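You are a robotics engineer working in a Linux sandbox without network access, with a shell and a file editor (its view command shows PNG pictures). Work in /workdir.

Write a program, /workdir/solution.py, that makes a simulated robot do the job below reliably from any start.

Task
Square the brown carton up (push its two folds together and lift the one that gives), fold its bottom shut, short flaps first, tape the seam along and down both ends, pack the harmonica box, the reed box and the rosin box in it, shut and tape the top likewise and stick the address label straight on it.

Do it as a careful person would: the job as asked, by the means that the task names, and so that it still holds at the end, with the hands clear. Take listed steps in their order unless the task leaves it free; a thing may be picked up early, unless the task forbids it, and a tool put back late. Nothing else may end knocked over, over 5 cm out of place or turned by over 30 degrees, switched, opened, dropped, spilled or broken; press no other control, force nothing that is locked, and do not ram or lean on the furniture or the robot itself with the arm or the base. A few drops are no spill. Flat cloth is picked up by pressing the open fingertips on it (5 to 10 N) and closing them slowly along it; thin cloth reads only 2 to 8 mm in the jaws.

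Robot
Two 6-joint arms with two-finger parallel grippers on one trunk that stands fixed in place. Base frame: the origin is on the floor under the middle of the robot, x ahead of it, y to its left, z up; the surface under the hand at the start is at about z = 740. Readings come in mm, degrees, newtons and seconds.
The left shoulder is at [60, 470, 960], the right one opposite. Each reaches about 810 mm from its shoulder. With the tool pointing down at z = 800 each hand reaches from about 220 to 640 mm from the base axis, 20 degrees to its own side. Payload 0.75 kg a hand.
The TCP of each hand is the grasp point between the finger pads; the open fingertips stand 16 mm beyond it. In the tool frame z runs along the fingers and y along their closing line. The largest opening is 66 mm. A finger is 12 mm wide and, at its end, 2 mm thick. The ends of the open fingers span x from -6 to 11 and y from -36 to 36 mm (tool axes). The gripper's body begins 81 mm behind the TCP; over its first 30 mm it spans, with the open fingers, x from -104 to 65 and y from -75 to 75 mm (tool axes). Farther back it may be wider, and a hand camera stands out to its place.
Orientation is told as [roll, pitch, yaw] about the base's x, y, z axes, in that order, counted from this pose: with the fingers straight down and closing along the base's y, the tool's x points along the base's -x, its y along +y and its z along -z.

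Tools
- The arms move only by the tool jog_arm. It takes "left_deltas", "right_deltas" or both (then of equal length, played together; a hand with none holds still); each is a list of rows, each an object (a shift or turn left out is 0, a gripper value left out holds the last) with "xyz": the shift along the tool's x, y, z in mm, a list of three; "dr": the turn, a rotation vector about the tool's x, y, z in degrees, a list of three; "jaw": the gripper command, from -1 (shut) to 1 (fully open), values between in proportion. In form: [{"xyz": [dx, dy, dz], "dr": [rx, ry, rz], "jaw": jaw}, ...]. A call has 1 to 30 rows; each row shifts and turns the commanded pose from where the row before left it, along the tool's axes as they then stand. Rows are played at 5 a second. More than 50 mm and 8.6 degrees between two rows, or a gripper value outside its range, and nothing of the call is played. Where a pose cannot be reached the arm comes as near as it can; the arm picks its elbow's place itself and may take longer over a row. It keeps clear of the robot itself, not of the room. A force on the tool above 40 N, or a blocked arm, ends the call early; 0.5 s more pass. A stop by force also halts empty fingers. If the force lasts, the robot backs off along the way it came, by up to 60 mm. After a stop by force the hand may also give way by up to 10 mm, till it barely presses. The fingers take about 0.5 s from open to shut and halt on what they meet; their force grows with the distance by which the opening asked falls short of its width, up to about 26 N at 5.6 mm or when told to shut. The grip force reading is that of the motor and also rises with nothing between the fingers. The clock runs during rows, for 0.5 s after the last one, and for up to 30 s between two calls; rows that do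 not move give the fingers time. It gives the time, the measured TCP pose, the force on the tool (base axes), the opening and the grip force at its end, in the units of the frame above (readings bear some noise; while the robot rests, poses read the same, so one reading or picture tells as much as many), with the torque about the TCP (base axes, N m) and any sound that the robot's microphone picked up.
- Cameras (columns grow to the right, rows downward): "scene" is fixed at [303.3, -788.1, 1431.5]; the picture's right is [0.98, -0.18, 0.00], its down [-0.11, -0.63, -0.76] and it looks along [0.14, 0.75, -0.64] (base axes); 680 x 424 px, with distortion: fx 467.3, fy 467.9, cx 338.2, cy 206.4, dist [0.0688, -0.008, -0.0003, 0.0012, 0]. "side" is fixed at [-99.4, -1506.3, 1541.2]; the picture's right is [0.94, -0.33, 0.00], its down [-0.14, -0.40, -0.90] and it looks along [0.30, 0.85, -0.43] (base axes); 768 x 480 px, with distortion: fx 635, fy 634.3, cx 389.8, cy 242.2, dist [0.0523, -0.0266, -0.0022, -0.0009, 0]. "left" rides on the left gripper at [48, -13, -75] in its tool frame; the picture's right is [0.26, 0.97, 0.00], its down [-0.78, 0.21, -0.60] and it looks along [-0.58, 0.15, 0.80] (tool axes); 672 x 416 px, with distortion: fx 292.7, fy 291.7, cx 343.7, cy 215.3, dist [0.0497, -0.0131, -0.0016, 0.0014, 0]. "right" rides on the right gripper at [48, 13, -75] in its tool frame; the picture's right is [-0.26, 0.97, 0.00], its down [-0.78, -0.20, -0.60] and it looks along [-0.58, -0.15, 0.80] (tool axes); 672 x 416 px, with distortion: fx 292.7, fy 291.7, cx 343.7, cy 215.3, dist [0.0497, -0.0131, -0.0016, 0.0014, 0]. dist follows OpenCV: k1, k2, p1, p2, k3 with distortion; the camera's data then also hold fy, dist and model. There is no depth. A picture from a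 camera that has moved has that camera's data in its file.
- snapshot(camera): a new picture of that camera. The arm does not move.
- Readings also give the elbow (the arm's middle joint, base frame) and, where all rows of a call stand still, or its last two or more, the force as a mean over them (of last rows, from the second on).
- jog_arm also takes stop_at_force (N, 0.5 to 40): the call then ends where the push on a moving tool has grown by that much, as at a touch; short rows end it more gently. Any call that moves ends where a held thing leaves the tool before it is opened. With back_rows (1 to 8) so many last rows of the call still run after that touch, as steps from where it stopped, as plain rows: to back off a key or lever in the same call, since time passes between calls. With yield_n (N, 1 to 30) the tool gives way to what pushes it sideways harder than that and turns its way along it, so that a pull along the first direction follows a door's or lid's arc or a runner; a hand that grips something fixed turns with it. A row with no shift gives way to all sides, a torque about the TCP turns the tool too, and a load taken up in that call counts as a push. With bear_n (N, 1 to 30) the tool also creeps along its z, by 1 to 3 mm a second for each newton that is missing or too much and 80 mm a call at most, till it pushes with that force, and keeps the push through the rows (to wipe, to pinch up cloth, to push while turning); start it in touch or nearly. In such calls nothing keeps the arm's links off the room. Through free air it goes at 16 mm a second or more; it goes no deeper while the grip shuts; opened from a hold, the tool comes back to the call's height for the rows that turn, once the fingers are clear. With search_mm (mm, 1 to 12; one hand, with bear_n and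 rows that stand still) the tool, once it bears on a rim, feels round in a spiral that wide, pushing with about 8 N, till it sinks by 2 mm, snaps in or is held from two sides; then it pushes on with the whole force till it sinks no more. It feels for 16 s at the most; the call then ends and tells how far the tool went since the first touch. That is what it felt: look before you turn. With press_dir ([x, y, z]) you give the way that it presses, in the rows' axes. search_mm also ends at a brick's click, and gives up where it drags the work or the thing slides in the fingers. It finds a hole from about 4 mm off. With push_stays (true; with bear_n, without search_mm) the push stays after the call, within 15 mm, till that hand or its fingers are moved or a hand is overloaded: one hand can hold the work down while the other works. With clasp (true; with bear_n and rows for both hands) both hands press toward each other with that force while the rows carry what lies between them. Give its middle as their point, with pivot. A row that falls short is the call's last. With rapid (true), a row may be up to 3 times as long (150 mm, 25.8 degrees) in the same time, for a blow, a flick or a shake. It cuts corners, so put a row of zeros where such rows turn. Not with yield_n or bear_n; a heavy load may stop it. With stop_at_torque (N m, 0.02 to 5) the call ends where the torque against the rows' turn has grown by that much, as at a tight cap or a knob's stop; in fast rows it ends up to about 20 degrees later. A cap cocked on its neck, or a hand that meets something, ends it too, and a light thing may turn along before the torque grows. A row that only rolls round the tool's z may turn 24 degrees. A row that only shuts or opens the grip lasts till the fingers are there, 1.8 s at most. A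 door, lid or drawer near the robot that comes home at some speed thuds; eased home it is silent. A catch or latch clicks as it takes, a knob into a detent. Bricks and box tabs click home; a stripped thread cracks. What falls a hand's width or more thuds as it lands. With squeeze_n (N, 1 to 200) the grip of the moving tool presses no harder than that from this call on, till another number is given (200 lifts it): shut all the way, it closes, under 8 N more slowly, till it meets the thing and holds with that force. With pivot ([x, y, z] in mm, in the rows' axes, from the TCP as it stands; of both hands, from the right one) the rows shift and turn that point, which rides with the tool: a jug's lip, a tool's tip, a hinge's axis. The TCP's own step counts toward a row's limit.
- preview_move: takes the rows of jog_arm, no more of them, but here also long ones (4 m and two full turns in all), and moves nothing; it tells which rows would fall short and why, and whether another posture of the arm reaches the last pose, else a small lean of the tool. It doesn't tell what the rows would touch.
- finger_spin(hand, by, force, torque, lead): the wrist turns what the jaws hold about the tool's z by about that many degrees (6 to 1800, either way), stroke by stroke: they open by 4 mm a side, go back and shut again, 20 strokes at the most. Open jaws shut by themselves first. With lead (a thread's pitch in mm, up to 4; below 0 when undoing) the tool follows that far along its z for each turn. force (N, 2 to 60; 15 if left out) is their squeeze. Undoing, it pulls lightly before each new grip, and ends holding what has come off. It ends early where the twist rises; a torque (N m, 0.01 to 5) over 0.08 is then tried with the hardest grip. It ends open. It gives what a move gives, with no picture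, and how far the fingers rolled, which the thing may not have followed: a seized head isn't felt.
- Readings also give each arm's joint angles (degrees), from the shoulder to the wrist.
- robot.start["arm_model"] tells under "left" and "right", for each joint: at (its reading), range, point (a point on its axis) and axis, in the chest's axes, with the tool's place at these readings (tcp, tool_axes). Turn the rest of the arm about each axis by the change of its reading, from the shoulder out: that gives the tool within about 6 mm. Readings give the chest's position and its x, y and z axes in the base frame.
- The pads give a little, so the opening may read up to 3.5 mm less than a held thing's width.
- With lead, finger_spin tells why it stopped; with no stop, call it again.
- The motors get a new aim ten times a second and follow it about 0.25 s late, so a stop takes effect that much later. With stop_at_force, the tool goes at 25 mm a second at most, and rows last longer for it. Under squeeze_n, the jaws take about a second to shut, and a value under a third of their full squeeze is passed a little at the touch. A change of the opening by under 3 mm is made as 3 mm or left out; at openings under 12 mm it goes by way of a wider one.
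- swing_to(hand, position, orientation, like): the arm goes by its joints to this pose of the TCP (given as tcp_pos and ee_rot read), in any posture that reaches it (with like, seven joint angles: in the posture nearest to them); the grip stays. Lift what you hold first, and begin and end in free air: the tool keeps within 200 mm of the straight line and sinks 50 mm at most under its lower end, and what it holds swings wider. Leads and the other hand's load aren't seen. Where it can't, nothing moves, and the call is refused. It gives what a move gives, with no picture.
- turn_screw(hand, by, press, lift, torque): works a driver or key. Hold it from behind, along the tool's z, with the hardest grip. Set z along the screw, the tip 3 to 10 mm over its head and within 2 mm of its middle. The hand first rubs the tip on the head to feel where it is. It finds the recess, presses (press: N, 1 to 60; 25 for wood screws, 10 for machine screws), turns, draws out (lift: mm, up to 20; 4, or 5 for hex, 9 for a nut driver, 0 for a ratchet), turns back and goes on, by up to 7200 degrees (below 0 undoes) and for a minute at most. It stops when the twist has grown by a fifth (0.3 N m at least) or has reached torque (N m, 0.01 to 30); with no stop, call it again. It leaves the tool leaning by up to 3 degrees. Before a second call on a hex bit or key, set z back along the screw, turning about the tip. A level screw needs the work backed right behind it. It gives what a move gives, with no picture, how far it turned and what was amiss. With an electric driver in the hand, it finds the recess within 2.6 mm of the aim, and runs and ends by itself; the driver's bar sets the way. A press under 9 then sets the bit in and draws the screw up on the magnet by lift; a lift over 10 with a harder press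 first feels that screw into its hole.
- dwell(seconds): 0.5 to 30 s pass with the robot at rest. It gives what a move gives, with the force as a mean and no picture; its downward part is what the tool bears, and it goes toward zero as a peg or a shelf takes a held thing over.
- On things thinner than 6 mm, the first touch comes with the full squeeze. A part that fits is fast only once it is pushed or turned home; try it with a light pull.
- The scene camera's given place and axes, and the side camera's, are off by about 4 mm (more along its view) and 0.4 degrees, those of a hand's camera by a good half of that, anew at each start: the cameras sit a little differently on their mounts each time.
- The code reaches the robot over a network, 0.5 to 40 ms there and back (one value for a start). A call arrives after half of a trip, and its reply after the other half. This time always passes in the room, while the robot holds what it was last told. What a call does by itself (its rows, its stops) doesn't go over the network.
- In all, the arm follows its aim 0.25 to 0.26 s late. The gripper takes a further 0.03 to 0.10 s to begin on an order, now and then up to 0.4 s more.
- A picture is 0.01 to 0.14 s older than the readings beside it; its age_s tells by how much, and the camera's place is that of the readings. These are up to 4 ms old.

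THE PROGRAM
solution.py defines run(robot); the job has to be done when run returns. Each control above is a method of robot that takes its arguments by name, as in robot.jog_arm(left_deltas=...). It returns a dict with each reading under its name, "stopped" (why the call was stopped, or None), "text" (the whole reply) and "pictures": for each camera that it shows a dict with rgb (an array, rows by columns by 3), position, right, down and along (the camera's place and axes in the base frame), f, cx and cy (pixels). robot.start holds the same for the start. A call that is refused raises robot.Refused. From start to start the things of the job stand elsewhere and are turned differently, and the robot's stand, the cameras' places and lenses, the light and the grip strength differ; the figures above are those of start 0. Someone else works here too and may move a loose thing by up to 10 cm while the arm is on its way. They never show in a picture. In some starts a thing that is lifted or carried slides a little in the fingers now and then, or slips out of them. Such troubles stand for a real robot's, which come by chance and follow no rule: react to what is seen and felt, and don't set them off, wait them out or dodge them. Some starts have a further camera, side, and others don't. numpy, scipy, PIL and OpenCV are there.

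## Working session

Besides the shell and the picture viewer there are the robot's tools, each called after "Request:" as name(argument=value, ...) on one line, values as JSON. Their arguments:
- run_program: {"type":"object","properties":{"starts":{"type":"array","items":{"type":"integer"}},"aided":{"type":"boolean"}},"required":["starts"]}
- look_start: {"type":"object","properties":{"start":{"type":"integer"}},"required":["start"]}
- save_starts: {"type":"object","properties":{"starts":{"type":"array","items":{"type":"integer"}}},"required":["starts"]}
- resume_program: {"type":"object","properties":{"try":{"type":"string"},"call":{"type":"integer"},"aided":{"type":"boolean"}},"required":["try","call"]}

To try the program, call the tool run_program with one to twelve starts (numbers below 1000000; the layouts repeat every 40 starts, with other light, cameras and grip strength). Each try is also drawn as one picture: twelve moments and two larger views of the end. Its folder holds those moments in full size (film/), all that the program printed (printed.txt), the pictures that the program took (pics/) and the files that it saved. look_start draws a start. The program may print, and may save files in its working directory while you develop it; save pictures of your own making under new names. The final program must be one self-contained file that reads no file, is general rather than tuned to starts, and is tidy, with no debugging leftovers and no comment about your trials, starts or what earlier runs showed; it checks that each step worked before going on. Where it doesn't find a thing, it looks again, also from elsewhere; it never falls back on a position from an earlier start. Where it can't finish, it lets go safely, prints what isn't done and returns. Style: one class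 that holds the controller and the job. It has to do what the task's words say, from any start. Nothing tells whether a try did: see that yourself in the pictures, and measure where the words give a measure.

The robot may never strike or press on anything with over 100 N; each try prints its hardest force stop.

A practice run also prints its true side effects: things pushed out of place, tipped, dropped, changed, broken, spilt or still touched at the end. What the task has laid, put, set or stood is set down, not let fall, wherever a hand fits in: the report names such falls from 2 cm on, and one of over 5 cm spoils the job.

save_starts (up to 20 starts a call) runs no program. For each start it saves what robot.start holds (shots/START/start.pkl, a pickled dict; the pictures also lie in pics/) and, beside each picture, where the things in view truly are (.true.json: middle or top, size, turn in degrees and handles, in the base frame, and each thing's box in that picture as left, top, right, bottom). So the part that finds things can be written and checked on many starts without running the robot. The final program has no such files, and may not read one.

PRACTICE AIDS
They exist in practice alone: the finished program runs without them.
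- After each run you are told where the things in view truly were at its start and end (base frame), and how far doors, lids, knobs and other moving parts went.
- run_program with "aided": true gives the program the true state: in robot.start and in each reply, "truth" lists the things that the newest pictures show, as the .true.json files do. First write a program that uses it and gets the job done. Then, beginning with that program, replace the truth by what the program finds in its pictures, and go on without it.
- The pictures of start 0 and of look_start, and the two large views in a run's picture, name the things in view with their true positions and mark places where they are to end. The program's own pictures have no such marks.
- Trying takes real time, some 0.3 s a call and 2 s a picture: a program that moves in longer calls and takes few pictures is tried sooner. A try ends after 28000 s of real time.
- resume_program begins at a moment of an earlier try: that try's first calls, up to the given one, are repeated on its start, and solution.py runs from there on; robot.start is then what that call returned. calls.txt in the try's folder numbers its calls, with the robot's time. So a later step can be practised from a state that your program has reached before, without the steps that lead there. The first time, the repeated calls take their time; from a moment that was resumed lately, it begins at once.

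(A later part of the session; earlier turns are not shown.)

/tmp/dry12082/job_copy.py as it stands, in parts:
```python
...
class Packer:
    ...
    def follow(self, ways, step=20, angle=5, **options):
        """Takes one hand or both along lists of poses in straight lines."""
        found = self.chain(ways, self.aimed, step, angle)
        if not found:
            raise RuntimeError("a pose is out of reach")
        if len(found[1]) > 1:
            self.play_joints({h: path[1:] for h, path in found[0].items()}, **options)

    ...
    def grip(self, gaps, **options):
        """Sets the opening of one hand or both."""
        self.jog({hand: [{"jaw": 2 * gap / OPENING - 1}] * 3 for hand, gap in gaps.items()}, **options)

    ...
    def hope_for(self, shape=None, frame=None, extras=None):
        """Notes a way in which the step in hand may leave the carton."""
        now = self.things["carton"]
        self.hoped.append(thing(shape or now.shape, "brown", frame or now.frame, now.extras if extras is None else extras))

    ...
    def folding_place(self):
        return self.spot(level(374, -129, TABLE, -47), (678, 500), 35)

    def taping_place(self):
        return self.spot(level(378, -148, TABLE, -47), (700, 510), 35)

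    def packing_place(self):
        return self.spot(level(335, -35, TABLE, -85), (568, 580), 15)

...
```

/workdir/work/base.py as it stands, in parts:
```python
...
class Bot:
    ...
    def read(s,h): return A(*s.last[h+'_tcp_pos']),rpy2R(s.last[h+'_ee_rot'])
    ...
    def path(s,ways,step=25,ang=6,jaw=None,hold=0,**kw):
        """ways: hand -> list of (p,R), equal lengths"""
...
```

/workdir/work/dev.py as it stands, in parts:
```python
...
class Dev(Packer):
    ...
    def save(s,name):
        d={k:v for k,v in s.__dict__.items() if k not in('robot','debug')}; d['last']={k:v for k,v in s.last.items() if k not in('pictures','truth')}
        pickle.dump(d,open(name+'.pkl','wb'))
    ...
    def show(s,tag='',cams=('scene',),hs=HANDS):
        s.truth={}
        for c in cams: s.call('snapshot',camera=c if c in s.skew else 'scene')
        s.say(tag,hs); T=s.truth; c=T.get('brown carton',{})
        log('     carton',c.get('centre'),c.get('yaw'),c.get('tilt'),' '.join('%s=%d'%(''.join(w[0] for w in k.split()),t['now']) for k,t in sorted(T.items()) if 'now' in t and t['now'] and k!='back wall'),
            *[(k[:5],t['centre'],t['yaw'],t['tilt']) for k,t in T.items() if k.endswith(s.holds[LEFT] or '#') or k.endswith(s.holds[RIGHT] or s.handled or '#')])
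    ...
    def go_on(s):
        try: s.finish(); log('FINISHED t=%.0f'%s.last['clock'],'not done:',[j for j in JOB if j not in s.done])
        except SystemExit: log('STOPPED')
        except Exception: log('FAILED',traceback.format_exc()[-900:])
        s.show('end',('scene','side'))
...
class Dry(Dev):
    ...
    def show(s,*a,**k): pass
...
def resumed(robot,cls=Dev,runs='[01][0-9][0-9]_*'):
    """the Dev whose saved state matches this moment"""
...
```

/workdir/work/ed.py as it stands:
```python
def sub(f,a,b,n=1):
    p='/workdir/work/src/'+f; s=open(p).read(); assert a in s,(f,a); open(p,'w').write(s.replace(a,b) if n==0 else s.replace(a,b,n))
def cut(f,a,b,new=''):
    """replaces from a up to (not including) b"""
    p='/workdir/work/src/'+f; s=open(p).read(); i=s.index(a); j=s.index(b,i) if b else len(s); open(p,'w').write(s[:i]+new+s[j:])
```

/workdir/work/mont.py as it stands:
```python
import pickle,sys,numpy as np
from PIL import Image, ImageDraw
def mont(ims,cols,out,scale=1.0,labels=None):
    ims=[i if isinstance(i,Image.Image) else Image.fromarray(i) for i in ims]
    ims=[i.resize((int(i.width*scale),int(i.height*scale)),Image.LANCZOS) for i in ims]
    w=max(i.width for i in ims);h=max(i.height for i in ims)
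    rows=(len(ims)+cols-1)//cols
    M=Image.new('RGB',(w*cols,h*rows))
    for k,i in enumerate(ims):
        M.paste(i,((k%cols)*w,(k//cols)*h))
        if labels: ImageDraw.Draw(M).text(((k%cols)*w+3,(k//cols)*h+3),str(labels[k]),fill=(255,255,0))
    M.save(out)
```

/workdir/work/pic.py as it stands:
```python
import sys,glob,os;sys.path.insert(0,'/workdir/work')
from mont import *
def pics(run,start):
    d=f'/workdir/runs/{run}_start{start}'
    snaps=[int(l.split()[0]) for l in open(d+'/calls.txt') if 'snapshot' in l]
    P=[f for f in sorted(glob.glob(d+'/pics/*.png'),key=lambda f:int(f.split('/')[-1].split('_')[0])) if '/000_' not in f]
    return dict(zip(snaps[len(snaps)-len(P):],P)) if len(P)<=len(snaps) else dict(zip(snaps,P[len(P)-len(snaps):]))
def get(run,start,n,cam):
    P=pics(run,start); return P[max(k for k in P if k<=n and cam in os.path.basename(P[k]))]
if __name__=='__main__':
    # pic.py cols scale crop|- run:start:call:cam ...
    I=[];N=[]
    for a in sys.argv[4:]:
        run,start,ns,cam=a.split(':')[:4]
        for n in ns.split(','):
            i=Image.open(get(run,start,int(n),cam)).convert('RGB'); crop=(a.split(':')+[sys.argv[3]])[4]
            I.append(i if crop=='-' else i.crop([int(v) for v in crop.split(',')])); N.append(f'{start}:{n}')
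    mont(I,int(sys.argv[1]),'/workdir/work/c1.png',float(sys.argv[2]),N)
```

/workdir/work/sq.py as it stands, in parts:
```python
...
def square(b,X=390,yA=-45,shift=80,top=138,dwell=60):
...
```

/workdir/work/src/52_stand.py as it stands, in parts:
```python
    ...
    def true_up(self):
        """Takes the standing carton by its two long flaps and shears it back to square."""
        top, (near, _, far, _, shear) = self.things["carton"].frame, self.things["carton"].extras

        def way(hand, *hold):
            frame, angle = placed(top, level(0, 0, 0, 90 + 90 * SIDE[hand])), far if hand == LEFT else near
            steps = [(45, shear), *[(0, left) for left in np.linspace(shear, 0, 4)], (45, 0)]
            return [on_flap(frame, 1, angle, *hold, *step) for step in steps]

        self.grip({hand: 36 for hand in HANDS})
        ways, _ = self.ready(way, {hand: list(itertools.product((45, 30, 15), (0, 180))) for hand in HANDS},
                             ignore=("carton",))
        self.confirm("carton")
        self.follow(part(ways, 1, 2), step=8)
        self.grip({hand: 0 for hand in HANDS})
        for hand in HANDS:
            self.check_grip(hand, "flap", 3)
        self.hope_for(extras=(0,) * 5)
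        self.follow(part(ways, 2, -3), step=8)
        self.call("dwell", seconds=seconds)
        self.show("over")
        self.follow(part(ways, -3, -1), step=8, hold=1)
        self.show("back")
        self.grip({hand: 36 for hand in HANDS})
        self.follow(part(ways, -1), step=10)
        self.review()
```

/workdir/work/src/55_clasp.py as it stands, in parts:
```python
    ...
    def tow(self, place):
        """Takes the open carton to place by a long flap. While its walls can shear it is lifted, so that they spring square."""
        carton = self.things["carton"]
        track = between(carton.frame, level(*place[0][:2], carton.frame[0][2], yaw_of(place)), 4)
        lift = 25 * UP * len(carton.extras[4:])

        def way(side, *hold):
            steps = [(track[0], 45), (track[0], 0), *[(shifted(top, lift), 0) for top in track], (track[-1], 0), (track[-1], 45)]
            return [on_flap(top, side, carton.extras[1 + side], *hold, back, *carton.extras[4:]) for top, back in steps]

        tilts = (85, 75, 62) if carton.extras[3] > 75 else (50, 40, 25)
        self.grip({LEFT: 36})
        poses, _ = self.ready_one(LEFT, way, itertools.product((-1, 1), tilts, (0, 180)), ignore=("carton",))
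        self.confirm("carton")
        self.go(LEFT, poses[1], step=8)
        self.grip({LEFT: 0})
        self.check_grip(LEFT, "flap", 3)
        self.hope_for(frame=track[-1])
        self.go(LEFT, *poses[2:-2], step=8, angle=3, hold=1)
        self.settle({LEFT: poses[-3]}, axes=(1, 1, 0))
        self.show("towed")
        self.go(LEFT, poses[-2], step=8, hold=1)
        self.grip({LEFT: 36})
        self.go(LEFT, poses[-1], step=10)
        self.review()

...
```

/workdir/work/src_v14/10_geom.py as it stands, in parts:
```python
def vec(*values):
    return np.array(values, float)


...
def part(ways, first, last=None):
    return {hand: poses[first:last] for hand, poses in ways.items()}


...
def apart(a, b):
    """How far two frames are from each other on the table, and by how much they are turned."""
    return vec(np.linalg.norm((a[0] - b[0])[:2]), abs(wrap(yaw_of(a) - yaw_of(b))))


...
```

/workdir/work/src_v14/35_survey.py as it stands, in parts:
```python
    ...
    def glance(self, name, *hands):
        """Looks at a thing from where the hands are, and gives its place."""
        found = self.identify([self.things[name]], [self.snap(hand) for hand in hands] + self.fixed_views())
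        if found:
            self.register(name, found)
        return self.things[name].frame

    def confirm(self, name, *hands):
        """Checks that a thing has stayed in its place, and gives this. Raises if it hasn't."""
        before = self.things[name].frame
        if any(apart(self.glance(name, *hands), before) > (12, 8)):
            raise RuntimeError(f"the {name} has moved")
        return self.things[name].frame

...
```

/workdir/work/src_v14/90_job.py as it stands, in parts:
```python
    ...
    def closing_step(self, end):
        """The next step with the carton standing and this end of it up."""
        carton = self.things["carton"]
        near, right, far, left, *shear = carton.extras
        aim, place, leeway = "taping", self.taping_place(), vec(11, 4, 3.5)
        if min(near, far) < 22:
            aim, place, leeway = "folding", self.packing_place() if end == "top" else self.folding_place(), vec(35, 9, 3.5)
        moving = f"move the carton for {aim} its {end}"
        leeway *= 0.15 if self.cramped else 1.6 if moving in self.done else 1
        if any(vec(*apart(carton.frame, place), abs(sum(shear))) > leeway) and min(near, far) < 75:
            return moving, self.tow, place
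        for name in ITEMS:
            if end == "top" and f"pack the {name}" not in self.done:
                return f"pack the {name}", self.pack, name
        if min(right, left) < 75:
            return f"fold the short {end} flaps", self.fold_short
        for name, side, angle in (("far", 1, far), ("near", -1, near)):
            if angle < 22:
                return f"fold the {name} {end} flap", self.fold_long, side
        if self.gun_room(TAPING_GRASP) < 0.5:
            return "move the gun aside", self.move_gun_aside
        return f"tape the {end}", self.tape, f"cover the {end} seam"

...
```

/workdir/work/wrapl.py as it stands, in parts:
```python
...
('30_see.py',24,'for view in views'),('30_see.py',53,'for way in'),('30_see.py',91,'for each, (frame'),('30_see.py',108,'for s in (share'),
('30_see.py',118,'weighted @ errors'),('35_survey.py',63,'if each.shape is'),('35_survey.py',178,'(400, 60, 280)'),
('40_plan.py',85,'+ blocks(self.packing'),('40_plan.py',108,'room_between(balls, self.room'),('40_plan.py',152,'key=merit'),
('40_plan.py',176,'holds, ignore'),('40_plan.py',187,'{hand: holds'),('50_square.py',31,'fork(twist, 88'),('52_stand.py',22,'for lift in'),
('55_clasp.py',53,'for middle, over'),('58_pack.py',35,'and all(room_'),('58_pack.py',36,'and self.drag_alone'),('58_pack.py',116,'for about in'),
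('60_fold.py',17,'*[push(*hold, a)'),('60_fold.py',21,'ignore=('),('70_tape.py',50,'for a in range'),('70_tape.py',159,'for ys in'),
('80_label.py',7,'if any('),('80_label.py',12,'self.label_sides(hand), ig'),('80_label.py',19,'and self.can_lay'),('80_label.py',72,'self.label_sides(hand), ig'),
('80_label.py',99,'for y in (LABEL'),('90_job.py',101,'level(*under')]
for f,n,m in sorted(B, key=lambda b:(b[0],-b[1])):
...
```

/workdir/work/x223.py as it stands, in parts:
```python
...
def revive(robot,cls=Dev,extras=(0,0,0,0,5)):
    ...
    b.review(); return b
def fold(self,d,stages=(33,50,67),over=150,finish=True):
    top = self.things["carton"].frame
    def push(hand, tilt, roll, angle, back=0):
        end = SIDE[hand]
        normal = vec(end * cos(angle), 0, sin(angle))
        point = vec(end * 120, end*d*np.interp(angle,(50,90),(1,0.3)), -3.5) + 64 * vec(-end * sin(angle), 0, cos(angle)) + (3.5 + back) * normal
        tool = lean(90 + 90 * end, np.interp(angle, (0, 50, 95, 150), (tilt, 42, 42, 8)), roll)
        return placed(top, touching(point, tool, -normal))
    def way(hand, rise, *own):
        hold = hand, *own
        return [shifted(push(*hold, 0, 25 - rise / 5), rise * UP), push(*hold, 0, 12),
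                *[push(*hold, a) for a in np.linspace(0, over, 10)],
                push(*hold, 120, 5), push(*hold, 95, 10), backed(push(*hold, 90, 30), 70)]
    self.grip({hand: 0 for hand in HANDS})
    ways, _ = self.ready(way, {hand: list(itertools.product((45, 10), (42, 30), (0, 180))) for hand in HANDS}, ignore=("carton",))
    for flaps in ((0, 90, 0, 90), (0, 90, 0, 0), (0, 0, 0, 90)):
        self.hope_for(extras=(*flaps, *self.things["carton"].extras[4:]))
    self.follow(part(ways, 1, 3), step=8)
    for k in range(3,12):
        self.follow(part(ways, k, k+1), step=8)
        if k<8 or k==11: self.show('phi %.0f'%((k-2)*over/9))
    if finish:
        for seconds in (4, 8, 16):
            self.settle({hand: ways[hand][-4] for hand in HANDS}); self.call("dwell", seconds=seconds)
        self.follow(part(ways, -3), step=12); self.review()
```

```bash
cd /workdir/work && python3 - <<'E'
from ed import *
sub('52_stand.py','''[(0, left) for left in np.linspace(shear, 0, 4)]''','''[(0, rest) for rest in np.linspace(shear, 0, 4)]''')
cut('52_stand.py','''        self.follow(part(ways, 2, -3), step=8)''','''        self.grip({hand: 36 for hand in HANDS})
        self.follow(part(ways, -1)''','''        self.follow(part(ways, 2, -1), step=6, hold=2)
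        self.show("trued")
''')
sub('55_clasp.py','While its walls can shear it is lifted, so that they spring square.','While its walls can shear it is lifted, lest the table drag them askew.')
sub('60_fold.py','''        for flaps in ((0, 90, 0, 90), (0, 90, 0, 0), (0, 0, 0, 90)):
            self.hope_for(extras=(*flaps, *self.things["carton"].extras[4:]))
''','''        shear = tuple(self.things["carton"].extras[4:])
        for flaps in ((0, 90, 0, 90), (0, 90, 0, 0), (0, 0, 0, 90)):
            self.hope_for(extras=flaps + shear)
        for jammed in (25, -25) if shear else ():
            self.hope_for(extras=(0, 0, 0, 0, jammed))
''')
cut('90_job.py','        aim, place, leeway = "taping"','        for name in ITEMS:\n            if end == "top"','''        aim, place, leeway = "taping", self.taping_place(), vec(11, 4)
        if min(near, far) < 22:
            aim, place, leeway = "folding", self.packing_place() if end == "top" else self.folding_place(), vec(35, 9)
        moving, truing = f"move the carton for {aim} its {end}", "true the standing carton up"
        leeway *= 0.15 if self.cramped else 1.6 if moving in self.done else 1
        if any(apart(carton.frame, place) > leeway) and min(near, far) < 75:
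            return moving, self.tow, place
        if abs(sum(shear)) > 3 + self.tried.count(truing):
            return truing, self.true_up
''')
E
sed -n '/def closing_step/,/def work/p' src/90_job.py; grep -n "def apart" -A4 src/10_geom.py; awk 'length>130' src/*.py
cat > ../solution.py <<'E'
import sys; sys.path.insert(0,'/workdir/work')
from x223 import *
def run(robot):
    b=revive(robot,extras=(0,0,0,0,25)); b.stop_at='fold the far'; b.go_on()
E
```

```text
    def closing_step(self, end):
        """The next step with the carton standing and this end of it up."""
        carton = self.things["carton"]
        near, right, far, left, *shear = carton.extras
        aim, place, leeway = "taping", self.taping_place(), vec(11, 4)
        if min(near, far) < 22:
            aim, place, leeway = "folding", self.packing_place() if end == "top" else self.folding_place(), vec(35, 9)
        moving, truing = f"move the carton for {aim} its {end}", "true the standing carton up"
        leeway *= 0.15 if self.cramped else 1.6 if moving in self.done else 1
        if any(apart(carton.frame, place) > leeway) and min(near, far) < 75:
            return moving, self.tow, place
        if abs(sum(shear)) > 3 + self.tried.count(truing):
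            return truing, self.true_up
        for name in ITEMS:
            if end == "top" and f"pack the {name}" not in self.done:
                return f"pack the {name}", self.pack, name
        if min(right, left) < 75:
            return f"fold the short {end} flaps", self.fold_short
        for name, side, angle in (("far", 1, far), ("near", -1, near)):
            if angle < 22:
                return f"fold the {name} {end} flap", self.fold_long, side
        if self.gun_room(TAPING_GRASP) < 0.5:
            return "move the gun aside", self.move_gun_aside
        return f"tape the {end}", self.tape, f"cover the {end} seam"

    def work(self):
225:def apart(a, b):
226-    """How far two frames are from each other on the table, and by how much they are turned."""
227-    return vec(np.linalg.norm((a[0] - b[0])[:2]), abs(wrap(yaw_of(a) - yaw_of(b))))
228-
229-
        """Takes the open carton to place by a long flap. While its walls can shear it is lifted, lest the table drag them askew."""
```

Request:
resume_program(try="085_start223", call=295, aided=true)

```text
start 223: the program ran to its end; ended at 857 s after 181 calls; force stops 0; side effects: none; picture: runs/090_start223/film.png
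truly, at the start (base frame, mm): brown carton middle [405.0, -160.0, 742.0], turned -97.0 degrees; harmonica box middle [375.0, 202.0, 755.0], turned 177.0 degrees; brown carton inside top [361.0, -155.0, 828.0], turned -97.0 degrees; reed box middle [357.0, 57.0, 753.0], turned -93.0 degrees; rosin box middle [447.0, 56.0, 754.0], turned 113.0 degrees; address label middle [531.0, 84.0, 815.0], turned -87.0 degrees; brown carton back wall middle [385.0, -329.0, 752.0], turned to 178.0 degrees (shut 90.0, open 0.0); brown carton back top flap middle [478.0, -340.0, 752.0], turned to 0.0 degrees (shut 90.0, open 0.0); brown carton front top flap middle [498.0, -172.0, 742.0], turned to 0.0 degrees (shut 90.0, open 0.0); brown carton left wall middle [409.0, -126.0, 749.0], turned to 2.0 degrees (shut 90.0, open 0.0); brown carton right wall middle [380.0, -364.0, 745.0], turned to 2.0 degrees (shut 90.0, open 0.0); brown carton left top flap middle [499.0, -136.0, 749.0], turned to 0.0 degrees (shut 90.0, open 0.0); brown carton right top flap middle [470.0, -375.0, 745.0], turned to -0.0 degrees (shut 90.0, open 0.0); brown carton back bottom flap middle [292.0, -318.0, 752.0], turned to 0.0 degrees (shut 90.0, open 0.0); brown carton front bottom flap middle [312.0, -149.0, 742.0], turned to 0.0 degrees (shut 90.0, open 0.0); brown carton left bottom flap middle [320.0, -115.0, 749.0], turned to 0.0 degrees (shut 90.0, open 0.0)
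truly, at the end (base frame, mm): brown carton middle [439.0, -78.0, 876.0], turned 135.0 degrees; harmonica box middle [528.0, 281.0, 755.0], turned 0.0 degrees; brown carton inside top [378.0, -140.0, 920.0], turned 135.0 degrees; address label middle [531.0, 84.0, 815.0], turned -87.0 degrees; brown carton left bottom flap middle [456.0, -219.0, 966.0], turned to 1.0 degrees (shut 90.0, open 0.0); brown carton back bottom flap middle [301.0, -189.0, 969.0], turned to -4.2 degrees (shut 90.0, open 0.0); brown carton left wall middle [457.0, -219.0, 876.0], turned to 83.4 degrees (shut 90.0, open 0.0); brown carton back wall middle [303.0, -186.0, 875.0], turned to 96.6 degrees (shut 90.0, open 0.0); blue tape gun middle [494.0, -590.0, 769.0], turned -10.0 degrees; brown carton left top flap middle [458.0, -219.0, 786.0], turned to -0.8 degrees (shut 90.0, open 0.0); brown carton front bottom flap middle [439.0, -78.0, 970.0], turned to -0.5 degrees (shut 90.0, open 0.0); brown carton back top flap middle [298.0, -192.0, 782.0], turned to -12.1 degrees (shut 90.0, open 0.0)
truly, parts that move: brown carton back wall turns from 90 (shut) to 0 (open) degrees: 178 at the start, 91.8 to 178 on the way, 96.6 at the end; brown carton back top flap turns from 90 (shut) to 0 (open) degrees: 0 at the start, -27.1 to 5.7 on the way, -12.1 at the end; brown carton front top flap turns from 90 (shut) to 0 (open) degrees: 0 at the start, -0.2 to 1.7 on the way, 0.6 at the end; brown carton left wall turns from 90 (shut) to 0 (open) degrees: 2 at the start, 2 to 88.2 on the way, 83.4 at the end; brown carton right wall turns from 90 (shut) to 0 (open) degrees: 2 at the start, 2 to 88.2 on the way, 83.4 at the end; brown carton left top flap turns from 90 (shut) to 0 (open) degrees: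 0 at the start, -5 to 0 on the way, -0.8 at the end; brown carton right top flap turns from 90 (shut) to 0 (open) degrees: -0 at the start, -4 to -0 on the way, -0.8 at the end; brown carton back bottom flap turns from 90 (shut) to 0 (open) degrees: 0 at the start, -17.7 to 0 on the way, -4.2 at the end
Couldn't true the standing carton up: the carton has moved.
Couldn't true the standing carton up: the carton has moved.
Couldn't true the standing carton up: the carton has moved.
Couldn't fold the short bottom flaps: the carton has moved.
Couldn't fold the short bottom flaps: the carton has moved.
Couldn't fold the short bottom flaps: the carton has moved.
Couldn't fold the short bottom flaps: the carton has moved.
Couldn't fold the short bottom flaps: the carton has moved.
Giving up, as it didn't manage to fold the short bottom flaps. Not done: square the carton, fold the short bottom flaps, tape the bottom, turn the carton over, pack the harmonica box, pack the reed box, pack the rosin box, fold the short top flaps, tape the top, lay the label on, press the label down.
```

```bash
cd /workdir && grep -v "470" runs/090_start223/log.txt | grep -v "/2 carton" | cut -c1-150
```

```text
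    case1/4 carton upturn (364,-118,-118) [-4.2  1.1 -1.3 -0.9 28.1] err [22.4 31.8  0.5] [-2. -3.  2.  1.  0.] a0.59 tilt 91 BAD
== s1 #8 t=603 04:43 look the table over
== s2 #8 t=603 04:43 move the carton for folding its bottom
   chosen ('left', (-1, 25, 0)) score 14
towed #18 L p[ 237 -106 1026] e[0 1 0] F[-3 15 -6] g2.7 R p[ 198 -251 1198] e[ 0 -2  5] F[0 1 0] g65.7
     carton [459.0, -108.0, 893.0] 133.0 88 bbf=-7 btf=-12 fbf=-1 ftf=1 lbf=1 lw=61 rbf=0 rtf=0 rw=61
    case3/4 carton upturn (396,-166,-47) [-5.5  1.1 -1.3 -0.9 27.6] err [-24.9  37.   -0.4] [ 1. -0.  2.  3. -1.] a0.61 tilt 91 BAD
== s3 #28 t=630 04:43 true the standing carton up
   chosen ('left', (30, 0)) ('right', (15, 180)) score 14
trued #37 L p[ 387  -20 1004] e[ 0 -1  2] F[ 7 -9  4] g2.4 R p[ 347 -242 1000] e[-3  1 -1] F[-5 -2 -3] g2.7
     carton [440.0, -75.0, 877.0] 133.0 90 bbf=-4 btf=-12 fbf=0 ftf=1 lbf=1 ltf=0 lw=88 rbf=0 rw=88
    case5/4 carton upturn (378,-139,-45) [-4.2  1.  -0.5 -0.9  6.6] err [-10.8   8.7  -0.5] [ 0.  1.  2.  1. -0.] a0.59 tilt 90 BAD
== s4 #46 t=654 04:44 true the standing carton up
   chosen ('left', (30, 0)) ('right', (15, 180)) score 14
   TROUBLE the carton has moved
== s5 #51 t=662 04:44 recover
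    case7/4 carton upturn (378,-139,-45) [-4.2  1.  -0.5 -0.9  6.6] err [-10.8   8.8  -0.4] [ 0.  2.  2.  1. -0.] a0.58 tilt 90 BAD
== s6 #62 t=675 04:44 true the standing carton up
   chosen ('left', (30, 0)) ('right', (15, 180)) score 14
   TROUBLE the carton has moved
== s7 #67 t=682 04:44 recover
    case9/4 carton upturn (378,-139,-45) [-4.2  1.  -0.5 -0.9  6.6] err [-10.8   8.9  -0.4] [ 0.  1.  2.  1. -0.] a0.60 tilt 90 BAD
== s8 #78 t=696 04:44 true the standing carton up
   chosen ('left', (30, 0)) ('right', (15, 180)) score 14
   TROUBLE the carton has moved
== s9 #83 t=703 04:45 recover
    case11/4 carton upturn (378,-139,-45) [-4.2  1.  -0.5 -0.9  6.6] err [-10.9   8.7  -0.4] [ 0.  2.  1.  1. -0.] a0.57 tilt 90 BAD
== s10 #94 t=716 04:45 fold the short bottom flaps
   chosen ('left', (10, 42, 180)) ('right', (45, 30, 180)) score 16
   TROUBLE the carton has moved
== s11 #100 t=729 04:45 recover
    case13/4 carton upturn (378,-139,-45) [-4.2  1.  -0.5 -0.9  6.6] err [-11.    8.4  -0.3] [ 2.  2.  0.  0. -0.] a0.60 tilt 90 BAD
== s12 #111 t=744 04:45 fold the short bottom flaps
   chosen ('left', (10, 42, 180)) ('right', (45, 30, 180)) score 19
   TROUBLE the carton has moved
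== s13 #116 t=753 04:45 recover
    case15/4 carton upturn (378,-139,-45) [-4.2  1.  -0.5 -0.9  6.6] err [-11.    8.5  -0.4] [ 2.  2.  0.  0. -0.] a0.58 tilt 90 BAD
== s14 #127 t=768 04:45 fold the short bottom flaps
   chosen ('left', (10, 42, 180)) ('right', (45, 30, 180)) score 19
   TROUBLE the carton has moved
== s15 #132 t=777 04:46 recover
    case17/4 carton upturn (378,-139,-45) [-4.2  1.  -0.5 -0.9  6.6] err [-11.    8.4  -0.3] [ 2.  2.  0.  0. -0.] a0.58 tilt 90 BAD
== s16 #143 t=792 04:46 fold the short bottom flaps
   chosen ('left', (10, 42, 180)) ('right', (45, 30, 180)) score 19
   TROUBLE the carton has moved
== s17 #148 t=801 04:46 recover
    case19/4 carton upturn (378,-139,-45) [-4.2  1.  -0.5 -0.9  6.6] err [-11.    8.4  -0.2] [ 2.  1.  0.  1. -0.] a0.59 tilt 90 BAD
== s18 #159 t=816 04:46 fold the short bottom flaps
   chosen ('left', (10, 42, 180)) ('right', (45, 30, 180)) score 19
   TROUBLE the carton has moved
== s19 #164 t=826 04:46 recover
    case21/4 carton upturn (378,-139,-45) [-4.2  1.  -0.5 -0.9  6.6] err [-11.2   8.1  -0.3] [ 2.  2. -0.  0. -0.] a0.59 tilt 90 BAD
FINISHED t=857 not done: ['square the carton', 'fold the short bottom flaps', 'tape the bottom', 'turn the carton over', 'pack the harmonica box', 'pa
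end #181 L p[ 344  467 1096] e[ 0 -2  2] F[ 4 -1  3] g66.0 R p[ 346 -469 1096] e[0 2 2] F[3 1 4] g65.7
     carton [439.0, -78.0, 876.0] 135.0 90 bbf=-4 btf=-12 fbf=0 lbf=1 ltf=0 lw=83
```

```bash
cd /workdir && grep "/2 carton" runs/090_start223/log.txt | cut -c1-150 | head -6; cat work/case.py; cd work; python3 pic.py 3 0.7 - 090:223:50,51:scene 2>&1 | tail -1; ls ../runs/090_start223/pics | grep png | sed -n '14,30p' | tr '\n' ' '
```

```text
    case2/2 carton upturn (364,-118,-118) [-4.2  1.1 -1.3 -0.9 28.1] err [23.3 36.6  0. ] [ 1. -5. -0.  4.  0.] a0.56 tilt 91 BAD
    case4/2 carton upturn (396,-166,-47) [-5.5  1.1 -1.3 -0.9 27.6] err [-24.3  27.1  -0.7] [ 1.  0. -3. -6. -5.] a0.54 tilt 91 BAD
    case6/2 carton upturn (378,-139,-45) [-4.2  1.  -0.5 -0.9  6.6] err [-10.9  -3.9  -0.8] [ 1.  2. -6. -5. -3.] a0.56 tilt 90 BAD
    case8/2 carton upturn (378,-139,-45) [-4.2  1.  -0.5 -0.9  6.6] err [-11.   -4.3  -0.9] [ 2.  2. -6. -5. -3.] a0.55 tilt 90 BAD
    case10/2 carton upturn (378,-139,-45) [-4.2  1.  -0.5 -0.9  6.6] err [-10.9  -4.   -0.8] [ 1.  0. -6. -6. -3.] a0.56 tilt 90 BAD
    case12/2 carton upturn (378,-139,-45) [-4.2  1.  -0.5 -0.9  6.6] err [-10.9  -4.1  -1. ] [ 1. -2. -4. -5. -3.] a0.52 tilt 90 BAD
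from dry import *
from mont import mont
from PIL import Image
def load(run,start,k):
    d=f'/workdir/runs/{run}_start{start}'; c=pickle.load(open(d+'/case%03d.pkl'%k,'rb')); b=Packer(FakeRobot(start%40)); b.__dict__.update(c['cal']); V=[]
    for v in c['views']:
        v=SimpleNamespace(**v)
        snaps=[int(l.split()[0]) for l in open(d+'/calls.txt') if 'snapshot' in l]; pics=[f for f in sorted(glob.glob(d+'/pics/*.png'),key=lambda f:int(f.split('/')[-1].split('_')[0])) if '/000_' not in f]
        k0=min(range(len(snaps)),key=lambda k:abs(snaps[k]-v.n))-(len(snaps)-len(pics))
        for f in [pics[k] for k in sorted(range(len(pics)),key=lambda k:abs(k-k0)) if v.camera in pics[k]]:
            v.rgb=np.array(Image.open(f).convert('RGB'))
            if not hasattr(v,'sum') or v.sum==int(v.rgb.sum()): break
        b.balance(v); V.append(v)
    G=[]
    for g in c['guesses']:
        G.append(thing(globals()[g['shape']],g['colour'],g['frame'],g['extras'],*([c['spread']] if 'spread' in c else [])))
    return b,V,G,c
def draw(b,V,scale=1,cols=2,out='/workdir/work/c1.png',crop=0,like=None):
    matches,_,(solids,eyes)=b.debug; ims=[]
    for k in range(len(V)):
        im=V[k].balanced*150 if not like else np.dstack([likeness(V[k],like)*200]*3)
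        im=cv2.resize(np.clip(im,0,255).astype(np.uint8),None,fx=2,fy=2); 
        im[cv2.resize(V[k].hidden,None,fx=2,fy=2)>0,2]+=40
        for s in solids:
            i,j,sh=outline(s,eyes[k],4/V[k].focal[0]); C=np.vstack(s)
            if len(i):
                for u in project(V[k],eyes[k],C[i]+sh*(C[j]-C[i])): cv2.circle(im,tuple(np.clip(2*u+.5,-99,9999).round().astype(int).tolist()),0,(0,255,0),-1)
        for t,v,i,j,sh,px,o in matches:
            if v==k:
                for u in px: cv2.circle(im,tuple((2*u+.5).round().astype(int).tolist()),1,(255,0,255),-1)
        if crop:
            u=np.clip(2*project(V[k],eyes[k],np.vstack(solids[0]).mean(0)[None])[0],crop,np.array(im.shape[1::-1])-crop).astype(int); im=im[u[1]-crop:u[1]+crop,u[0]-crop:u[0]+crop]
        ims.append(im)
    mont(ims,cols,out,scale/2)
if __name__=='__main__':
    b,V,G,c=load(sys.argv[1],int(sys.argv[2]),int(sys.argv[3])); g=G[0]; tf=true_frame(c['truth'],c['name'],g); print(fr(g.frame),g.extras,tf and (fr(tf[0]),tf[1]))
    b.fit([g],V); print(fr(g.frame),g.extras,g.agreement); draw(b,V,float(sys.argv[4]),len(V) if len(V)<4 else 2,crop=int(sys.argv[5]))
ValueError: max() iterable argument is empty
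370_side.png 374_scene.png 379_left.png 381_right.png 382_scene.png 383_side.png 387_scene.png 388_side.png 395_left.png 397_right.png 398_scene.png 399_side.png 403_scene.png 404_side.png 411_left.png 413_right.png 414_scene.png 
```

```bash
cd /workdir/work && python3 - <<'E'
from ed import *
sub('35_survey.py','''        """Checks that a thing has stayed in its place, and gives this. Raises if it hasn't."""
        before = self.things[name].frame
        if any(apart(self.glance(name, *hands), before) > (12, 8)):''','''        """Checks that a thing has stayed in its place, and gives this. Raises if it hasn't. As a glance is less sure than
        a full look, it is allowed more leeway when the step is tried again."""
        before, tries = self.things[name].frame, self.tried.count(self.tried[-1])
        if any(apart(self.glance(name, *hands), before) > (8 + 4 * tries, 7 + tries)):''')
sub('55_clasp.py','''        """Takes the open carton to place by a long flap. While its walls can shear it is lifted, lest the table drag them askew."""''','''        """Takes the open carton to place by a long flap. While its walls can shear it is lifted, not dragged."""''')
E
cat > ../solution.py <<'E'
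import sys; sys.path.insert(0,'/workdir/work')
from x223 import *
def run(robot):
    b=revive(robot,extras=(0,0,0,0,25)); b.go_on()
E
```

```text
(no output)
```

Request:
resume_program(try="085_start223", call=295, aided=true)

```text
start 223: the program ran to its end; ended at 1598 s after 414 calls; force stops 0; side effects: none; picture: runs/091_start223/film.png
truly, at the start (base frame, mm): brown carton middle [405.0, -160.0, 742.0], turned -97.0 degrees; harmonica box middle [375.0, 202.0, 755.0], turned 177.0 degrees; brown carton inside top [361.0, -155.0, 828.0], turned -97.0 degrees; reed box middle [357.0, 57.0, 753.0], turned -93.0 degrees; rosin box middle [447.0, 56.0, 754.0], turned 113.0 degrees; address label middle [531.0, 84.0, 815.0], turned -87.0 degrees; brown carton back wall middle [385.0, -329.0, 752.0], turned to 178.0 degrees (shut 90.0, open 0.0); brown carton back top flap middle [478.0, -340.0, 752.0], turned to 0.0 degrees (shut 90.0, open 0.0); brown carton front top flap middle [498.0, -172.0, 742.0], turned to 0.0 degrees (shut 90.0, open 0.0); brown carton left wall middle [409.0, -126.0, 749.0], turned to 2.0 degrees (shut 90.0, open 0.0); brown carton right wall middle [380.0, -364.0, 745.0], turned to 2.0 degrees (shut 90.0, open 0.0); brown carton left top flap middle [499.0, -136.0, 749.0], turned to 0.0 degrees (shut 90.0, open 0.0); brown carton right top flap middle [470.0, -375.0, 745.0], turned to -0.0 degrees (shut 90.0, open 0.0); brown carton back bottom flap middle [292.0, -318.0, 752.0], turned to 0.0 degrees (shut 90.0, open 0.0); brown carton front bottom flap middle [312.0, -149.0, 742.0], turned to 0.0 degrees (shut 90.0, open 0.0); brown carton left bottom flap middle [320.0, -115.0, 749.0], turned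 to 0.0 degrees (shut 90.0, open 0.0)
truly, at the end (base frame, mm): brown carton middle [347.0, 30.0, 904.0], turned -132.0 degrees; harmonica box middle [528.0, 281.0, 755.0], turned 0.0 degrees; brown carton inside top [393.0, -36.0, 960.0], turned -132.0 degrees; reed box middle [296.0, 309.0, 753.0], turned -180.0 degrees; address label middle [531.0, 84.0, 815.0], turned -87.0 degrees; brown carton back bottom flap middle [371.0, -149.0, 991.0], turned to -6.2 degrees (shut 90.0, open 0.0); brown carton right bottom flap middle [265.0, -148.0, 951.0], turned to 0.9 degrees (shut 90.0, open 0.0); blue tape gun middle [494.0, -590.0, 769.0], turned -10.0 degrees; brown carton back wall middle [398.0, -136.0, 903.0], turned to 119.8 degrees (shut 90.0, open 0.0); brown carton right wall middle [294.0, -138.0, 866.0], turned to 60.2 degrees (shut 90.0, open 0.0); brown carton back top flap middle [434.0, -131.0, 817.0], turned to -10.3 degrees (shut 90.0, open 0.0)
truly, parts that move: brown carton back wall turns from 90 (shut) to 0 (open) degrees: 178 at the start, 91.8 to 178 on the way, 119.8 at the end; brown carton back top flap turns from 90 (shut) to 0 (open) degrees: 0 at the start, -13.1 to 0 on the way, -10.3 at the end; brown carton front top flap turns from 90 (shut) to 0 (open) degrees: 0 at the start, -5.4 to 12.3 on the way, 0.2 at the end; brown carton left wall turns from 90 (shut) to 0 (open) degrees: 2 at the start, 2 to 88.2 on the way, 60.2 at the end; brown carton right wall turns from 90 (shut) to 0 (open) degrees: 2 at the start, 2 to 88.2 on the way, 60.2 at the end; brown carton left top flap turns from 90 (shut) to 0 (open) degrees: 0 at the start, -10 to 0.2 on the way, 0.2 at the end; brown carton right top flap turns from 90 (shut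) to 0 (open) degrees: -0 at the start, -0.8 to -0 on the way, -0.4 at the end; brown carton back bottom flap turns from 90 (shut) to 0 (open) degrees: 0 at the start, -12.9 to 0 on the way, -6.2 at the end
Couldn't fold the short bottom flaps: the carton isn't found.
Couldn't recover: the carton isn't found.
Couldn't recover: the carton isn't found.
Couldn't recover: the carton isn't found.
Couldn't recover: the carton isn't found.
Couldn't recover: the carton isn't found.
Couldn't recover: the carton isn't found.
Couldn't recover: the carton isn't found.
Couldn't recover: the carton isn't found.
Couldn't recover: the carton isn't found.
Couldn't recover: the carton isn't found.
Couldn't recover: the carton isn't found.
Couldn't recover: the carton isn't found.
Couldn't recover: the carton isn't found.
Couldn't recover: the carton isn't found.
Couldn't recover: the carton isn't found.
Giving up, as it didn't manage to recover. Not done: square the carton, fold the short bottom flaps, tape the bottom, turn the carton over, pack the harmonica box, pack the reed box, pack the rosin box, fold the short top flaps, tape the top, lay the label on, press the label down.
```

```bash
cd /workdir && grep "^==\|TROUBLE\|FINI\|STOP" runs/091_start223/log.txt | cut -c1-120
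```

```text
== s1 #8 t=603 04:48 look the table over
== s2 #8 t=603 04:48 move the carton for folding its bottom
== s3 #27 t=629 04:48 true the standing carton up
== s4 #45 t=653 04:49 true the standing carton up
== s5 #63 t=675 04:49 fold the short bottom flaps
   TROUBLE the carton isn't found
== s6 #101 t=814 04:53 recover
   TROUBLE the carton isn't found
== s7 #122 t=887 04:54 recover
   TROUBLE the carton isn't found
== s8 #142 t=936 04:55 recover
   TROUBLE the carton isn't found
== s9 #162 t=985 04:56 recover
   TROUBLE the carton isn't found
== s10 #182 t=1030 04:57 recover
   TROUBLE the carton isn't found
== s11 #202 t=1077 04:58 recover
   TROUBLE the carton isn't found
== s12 #223 t=1126 04:59 recover
   TROUBLE the carton isn't found
== s13 #243 t=1172 04:59 recover
   TROUBLE the carton isn't found
== s14 #264 t=1224 05:00 recover
   TROUBLE the carton isn't found
== s15 #286 t=1278 05:01 recover
   TROUBLE the carton isn't found
== s16 #306 t=1327 05:02 recover
   TROUBLE the carton isn't found
== s17 #327 t=1380 05:03 recover
   TROUBLE the carton isn't found
== s18 #348 t=1429 05:04 recover
   TROUBLE the carton isn't found
== s19 #368 t=1479 05:05 recover
   TROUBLE the carton isn't found
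== s20 #388 t=1525 05:05 recover
   TROUBLE the carton isn't found
FINISHED t=1598 not done: ['square the carton', 'fold the short bottom flaps', 'tape the bottom', 'turn the carton over'
```

```bash
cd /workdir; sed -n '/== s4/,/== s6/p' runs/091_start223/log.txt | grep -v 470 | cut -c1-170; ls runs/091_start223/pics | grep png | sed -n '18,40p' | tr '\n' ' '
```

```text
== s4 #45 t=653 04:49 true the standing carton up
   chosen ('left', (30, 0)) ('right', (15, 180)) score 14
    case6/2 carton upturn (379,-139,-45) [-4.4  1.1 -0.5 -0.9  6.8] err [-11.4  -3.5  -1. ] [ 1.  2. -6. -6. -3.] a0.56 tilt 90 BAD
trued #54 L p[ 381  -21 1004] e[ 1 -1  2] F[  7 -10   3] g2.4 R p[ 349 -242 1001] e[-2  2  0] F[-6 -1 -1] g2.7
     carton [436.0, -72.0, 876.0] 135.0 90 bbf=-3 btf=-12 fbf=0 ftf=0 lbf=1 lw=87 rbf=0 rtf=0 rw=87
    case7/4 carton upturn (375,-133,-45) [-3.9  1.1 -0.2 -0.9  3. ] err [-7.7  4.  -0.2] [ 0.  2.  2.  1. -0.] a0.57 tilt 90 BAD
== s5 #63 t=675 04:49 fold the short bottom flaps
   chosen ('left', (10, 42, 180)) ('right', (10, 30, 180)) score 16
    case8/2 carton NOT FOUND
dwelt #81 L p[308 -72 927] e[ 18 -12  60] F[-2  6 26] g0.0 R p[ 428 -187  889] e[ 0 -2 -1] F[-5 -2 -2] g0.0
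     carton [449.0, -84.0, 880.0] -175.0 86 bbf=-7 btf=-13 fbf=0 ftf=-5 lbf=0 ltf=-1 lw=26 rbf=1 rw=26
    case9/4 carton NOT FOUND
    case10/8 carton NOT FOUND
    case11/8 carton NOT FOUND
    case12/12 carton NOT FOUND
    case13/12 carton NOT FOUND
   TROUBLE the carton isn't found
== s6 #101 t=814 04:53 recover
382_scene.png 383_side.png 387_scene.png 388_side.png 392_scene.png 397_left.png 399_right.png 400_scene.png 401_side.png 406_scene.png 407_side.png 420_scene.png 424_left.png 426_right.png 427_scene.png 428_side.png 430_left.png 432_right.png 433_scene.png 434_side.png 436_left.png 439_right.png 440_scene.png 
```

```bash
cd /workdir && python3 - <<'E'
from PIL import Image, ImageDraw
d='runs/091_start223/pics/'
names=['397_left','399_right','400_scene','406_scene','420_scene','427_scene']
W,H=504,312
im=Image.new('RGB',(3*W,2*H))
for i,n in enumerate(names):
    p=Image.open(d+n+'.png').convert('RGB').resize((W,H)); ImageDraw.Draw(p).text((4,4),n,fill=(255,255,0)); im.paste(p,((i%3)*W,(i//3)*H))
im.save('work/c1.png')
E
```

```text
(no output)
```

View /workdir/work/c1.png

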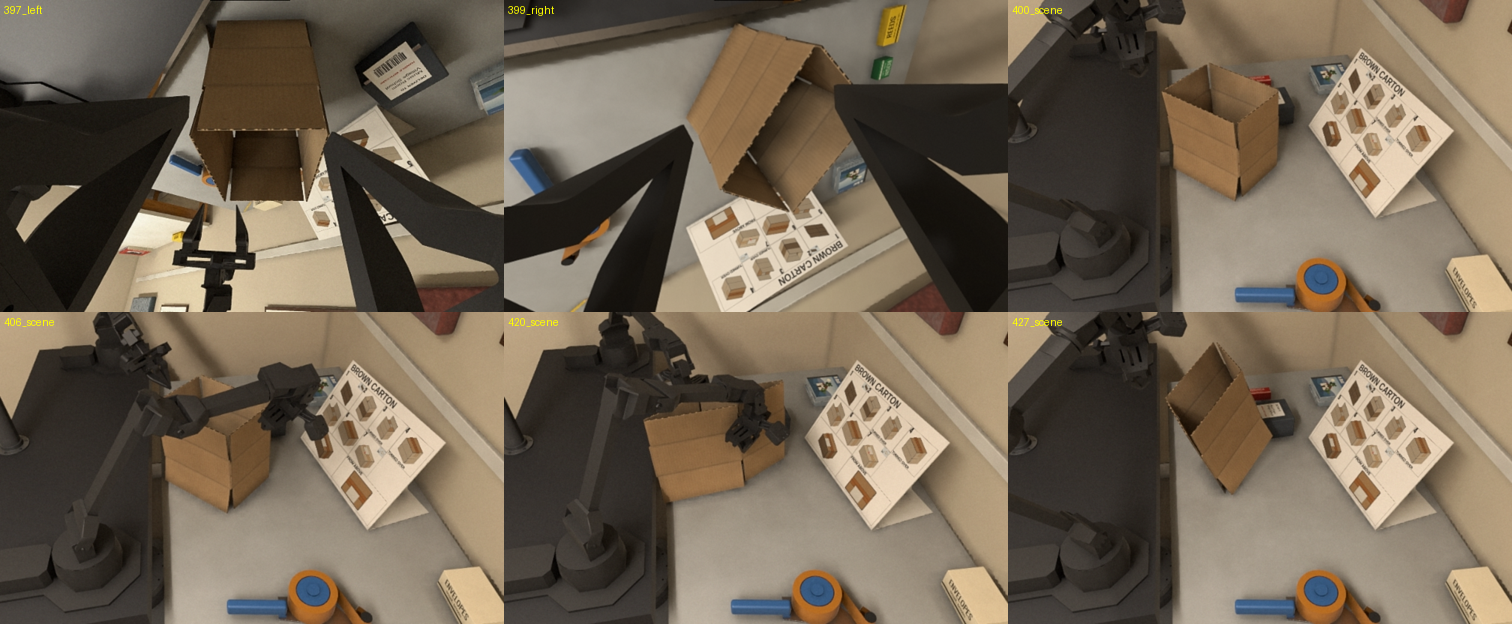

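```bash
cd /workdir && sed -n '355,361p' runs/091_start223/calls.txt; python3 - <<'E'
s=open('work/x223.py').read()
s=s.replace("def fold(self,d,stages=(33,50,67),over=150,finish=True):","def fold(self,d,gap=0,over=150,finish=True):").replace("self.grip({hand: 0 for hand in HANDS})","self.grip({hand: gap for hand in HANDS})")
open('work/x223.py','w').write(s)
E
cat > solution.py <<'E'
import sys; sys.path.insert(0,'/workdir/work')
from x223 import *
def run(robot):
    b=resumed(robot,runs='091_*'); fold(b,0,66)
E
```

```text
355 674.9 s jog_arm
356 674.9 s snapshot
357 675.0 s snapshot
358 675.0 s snapshot
359 677.5 s jog_arm
360 684.4 s jog_arm
361 685.2 s jog_arm
```

Request:
resume_program(try="091_start223", call=358, aided=true)

```text
start 223: the program crashed; ended at 702 s after 21 calls; force stops 1, the hardest at 44 N; side effects: post carton back is still touched; post carton left bottom is still touched; post carton right bottom is still touched; picture: runs/092_start223/film.png
truly, at the start (base frame, mm): brown carton middle [405.0, -160.0, 742.0], turned -97.0 degrees; harmonica box middle [375.0, 202.0, 755.0], turned 177.0 degrees; brown carton inside top [361.0, -155.0, 828.0], turned -97.0 degrees; reed box middle [357.0, 57.0, 753.0], turned -93.0 degrees; rosin box middle [447.0, 56.0, 754.0], turned 113.0 degrees; address label middle [531.0, 84.0, 815.0], turned -87.0 degrees; brown carton back wall middle [385.0, -329.0, 752.0], turned to 178.0 degrees (shut 90.0, open 0.0); brown carton back top flap middle [478.0, -340.0, 752.0], turned to 0.0 degrees (shut 90.0, open 0.0); brown carton front top flap middle [498.0, -172.0, 742.0], turned to 0.0 degrees (shut 90.0, open 0.0); brown carton left wall middle [409.0, -126.0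, 749.0], turned to 2.0 degrees (shut 90.0, open 0.0); brown carton right wall middle [380.0, -364.0, 745.0], turned to 2.0 degrees (shut 90.0, open 0.0); brown carton left top flap middle [499.0, -136.0, 749.0], turned to 0.0 degrees (shut 90.0, open 0.0); brown carton right top flap middle [470.0, -375.0, 745.0], turned to -0.0 degrees (shut 90.0, open 0.0); brown carton back bottom flap middle [292.0, -318.0, 752.0], turned to 0.0 degrees (shut 90.0, open 0.0); brown carton front bottom flap middle [312.0, -149.0, 742.0], turned to 0.0 degrees (shut 90.0, open 0.0); brown carton left bottom flap middle [320.0, -115.0, 749.0], turned to 0.0 degrees (shut 90.0, open 0.0)
truly, at the end (base frame, mm): brown carton middle [406.0, -43.0, 876.0], turned -145.0 degrees; harmonica box middle [528.0, 281.0, 755.0], turned 0.0 degrees; brown carton inside top [456.0, -115.0, 918.0], turned -145.0 degrees; reed box middle [296.0, 309.0, 753.0], turned -180.0 degrees; address label middle [531.0, 84.0, 815.0], turned -87.0 degrees; brown carton front bottom flap middle [406.0, -42.0, 970.0], turned to -5.2 degrees (shut 90.0, open 0.0); brown carton back bottom flap middle [347.0, -209.0, 967.0], turned to -5.2 degrees (shut 90.0, open 0.0); brown carton back wall middle [343.0, -203.0, 874.0], turned to 147.4 degrees (shut 90.0, open 0.0); brown carton right bottom flap middle [277.0, -193.0, 965.0], turned to 1.3 degrees (shut 90.0, open 0.0); brown carton left bottom flap middle [471.0, -55.0, 965.0], turned to 7.5 degrees (shut 90.0, open 0.0); brown carton left wall middle [475.0, -55.0, 875.0], turned to 32.6 degrees (shut 90.0, open 0.0); brown carton right wall middle [274.0, -191.0, 875.0], turned to 32.6 degrees (shut 90.0, open 0.0); brown carton back top flap middle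 [349.0, -212.0, 781.0], turned to -17.9 degrees (shut 90.0, open 0.0); brown carton front top flap middle [406.0, -43.0, 783.0], turned to 3.5 degrees (shut 90.0, open 0.0); brown carton left top flap middle [474.0, -54.0, 785.0], turned to -1.5 degrees (shut 90.0, open 0.0); brown carton right top flap middle [272.0, -188.0, 785.0], turned to -0.6 degrees (shut 90.0, open 0.0)
truly, parts that move: brown carton back wall turns from 90 (shut) to 0 (open) degrees: 178 at the start, 91.8 to 178 on the way, 147.4 at the end; brown carton back top flap turns from 90 (shut) to 0 (open) degrees: 0 at the start, -21.2 to 0 on the way, -17.9 at the end; brown carton front top flap turns from 90 (shut) to 0 (open) degrees: 0 at the start, 0 to 5 on the way, 3.5 at the end; brown carton left wall turns from 90 (shut) to 0 (open) degrees: 2 at the start, 2 to 88.2 on the way, 32.6 at the end; brown carton right wall turns from 90 (shut) to 0 (open) degrees: 2 at the start, 2 to 88.2 on the way, 32.6 at the end; brown carton left top flap turns from 90 (shut) to 0 (open) degrees: 0 at the start, -3.1 to 0 on the way, -1.5 at the end; brown carton right top flap turns from 90 (shut) to 0 (open) degrees: -0 at the start, -0.8 to -0 on the way, -0.6 at the end; brown carton back bottom flap turns from 90 (shut) to 0 (open) degrees: 0 at the start, -15.6 to 0 on the way, -5.2 at the end
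Traceback (most recent call last):
  File "solution.py", line 4, in run
    b=resumed(robot,runs='091_*'); fold(b,0,66)
                                   ~~~~^^^^^^^^
  File "/workdir/work/x223.py", line 36, in fold
    self.settle({hand: ways[hand][-4] for hand in HANDS}); self.call("dwell", seconds=seconds)
    ~~~~~~~~~~~^^^^^^^^^^^^^^^^^^^^^^^^^^^^^^^^^^^^^^^^^^
  File "/workdir/runs/092_start223/job_copy.py", line 766, in settle
    self.follow({h: [shifted(self.goal(h), (aims[h] - self.goal(h)[0]) * axes)] for h in poses}, step=6, hold=1)
    ~~~~~~~~~~~^^^^^^^^^^^^^^^^^^^^^^^^^^^^^^^^^^^^^^^^^^^^^^^^^^^^^^^^^^^^^^^^^^^^^^^^^^^^^^^^^^^^^^^^^^^^^^^^^
  File "/workdir/runs/092_start223/job_copy.py", line 751, in follow
    self.play_joints({h: path[1:] for h, path in found[0].items()}, **options)
    ~~~~~~~~~~~~~~~~^^^^^^^^^^^^^^^^^^^^^^^^^^^^^^^^^^^^^^^^^^^^^^^^^^^^^^^^^^
  File "/workdir/runs/092_start223/job_copy.py", line 705, in play_joints
    self.jog(rows, **options)
    ~~~~~~~~^^^^^^^^^^^^^^^^^
  File "/workdir/runs/092_start223/job_copy.py", line 717, in jog
    raise RuntimeError("a move was stopped: " + stopped)
RuntimeError: a move was stopped: stopped in row 3 (right hand): the force on the tool passed its limit at 44 N (the readings are from after the stop); the commanded pose is now the measured one
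```

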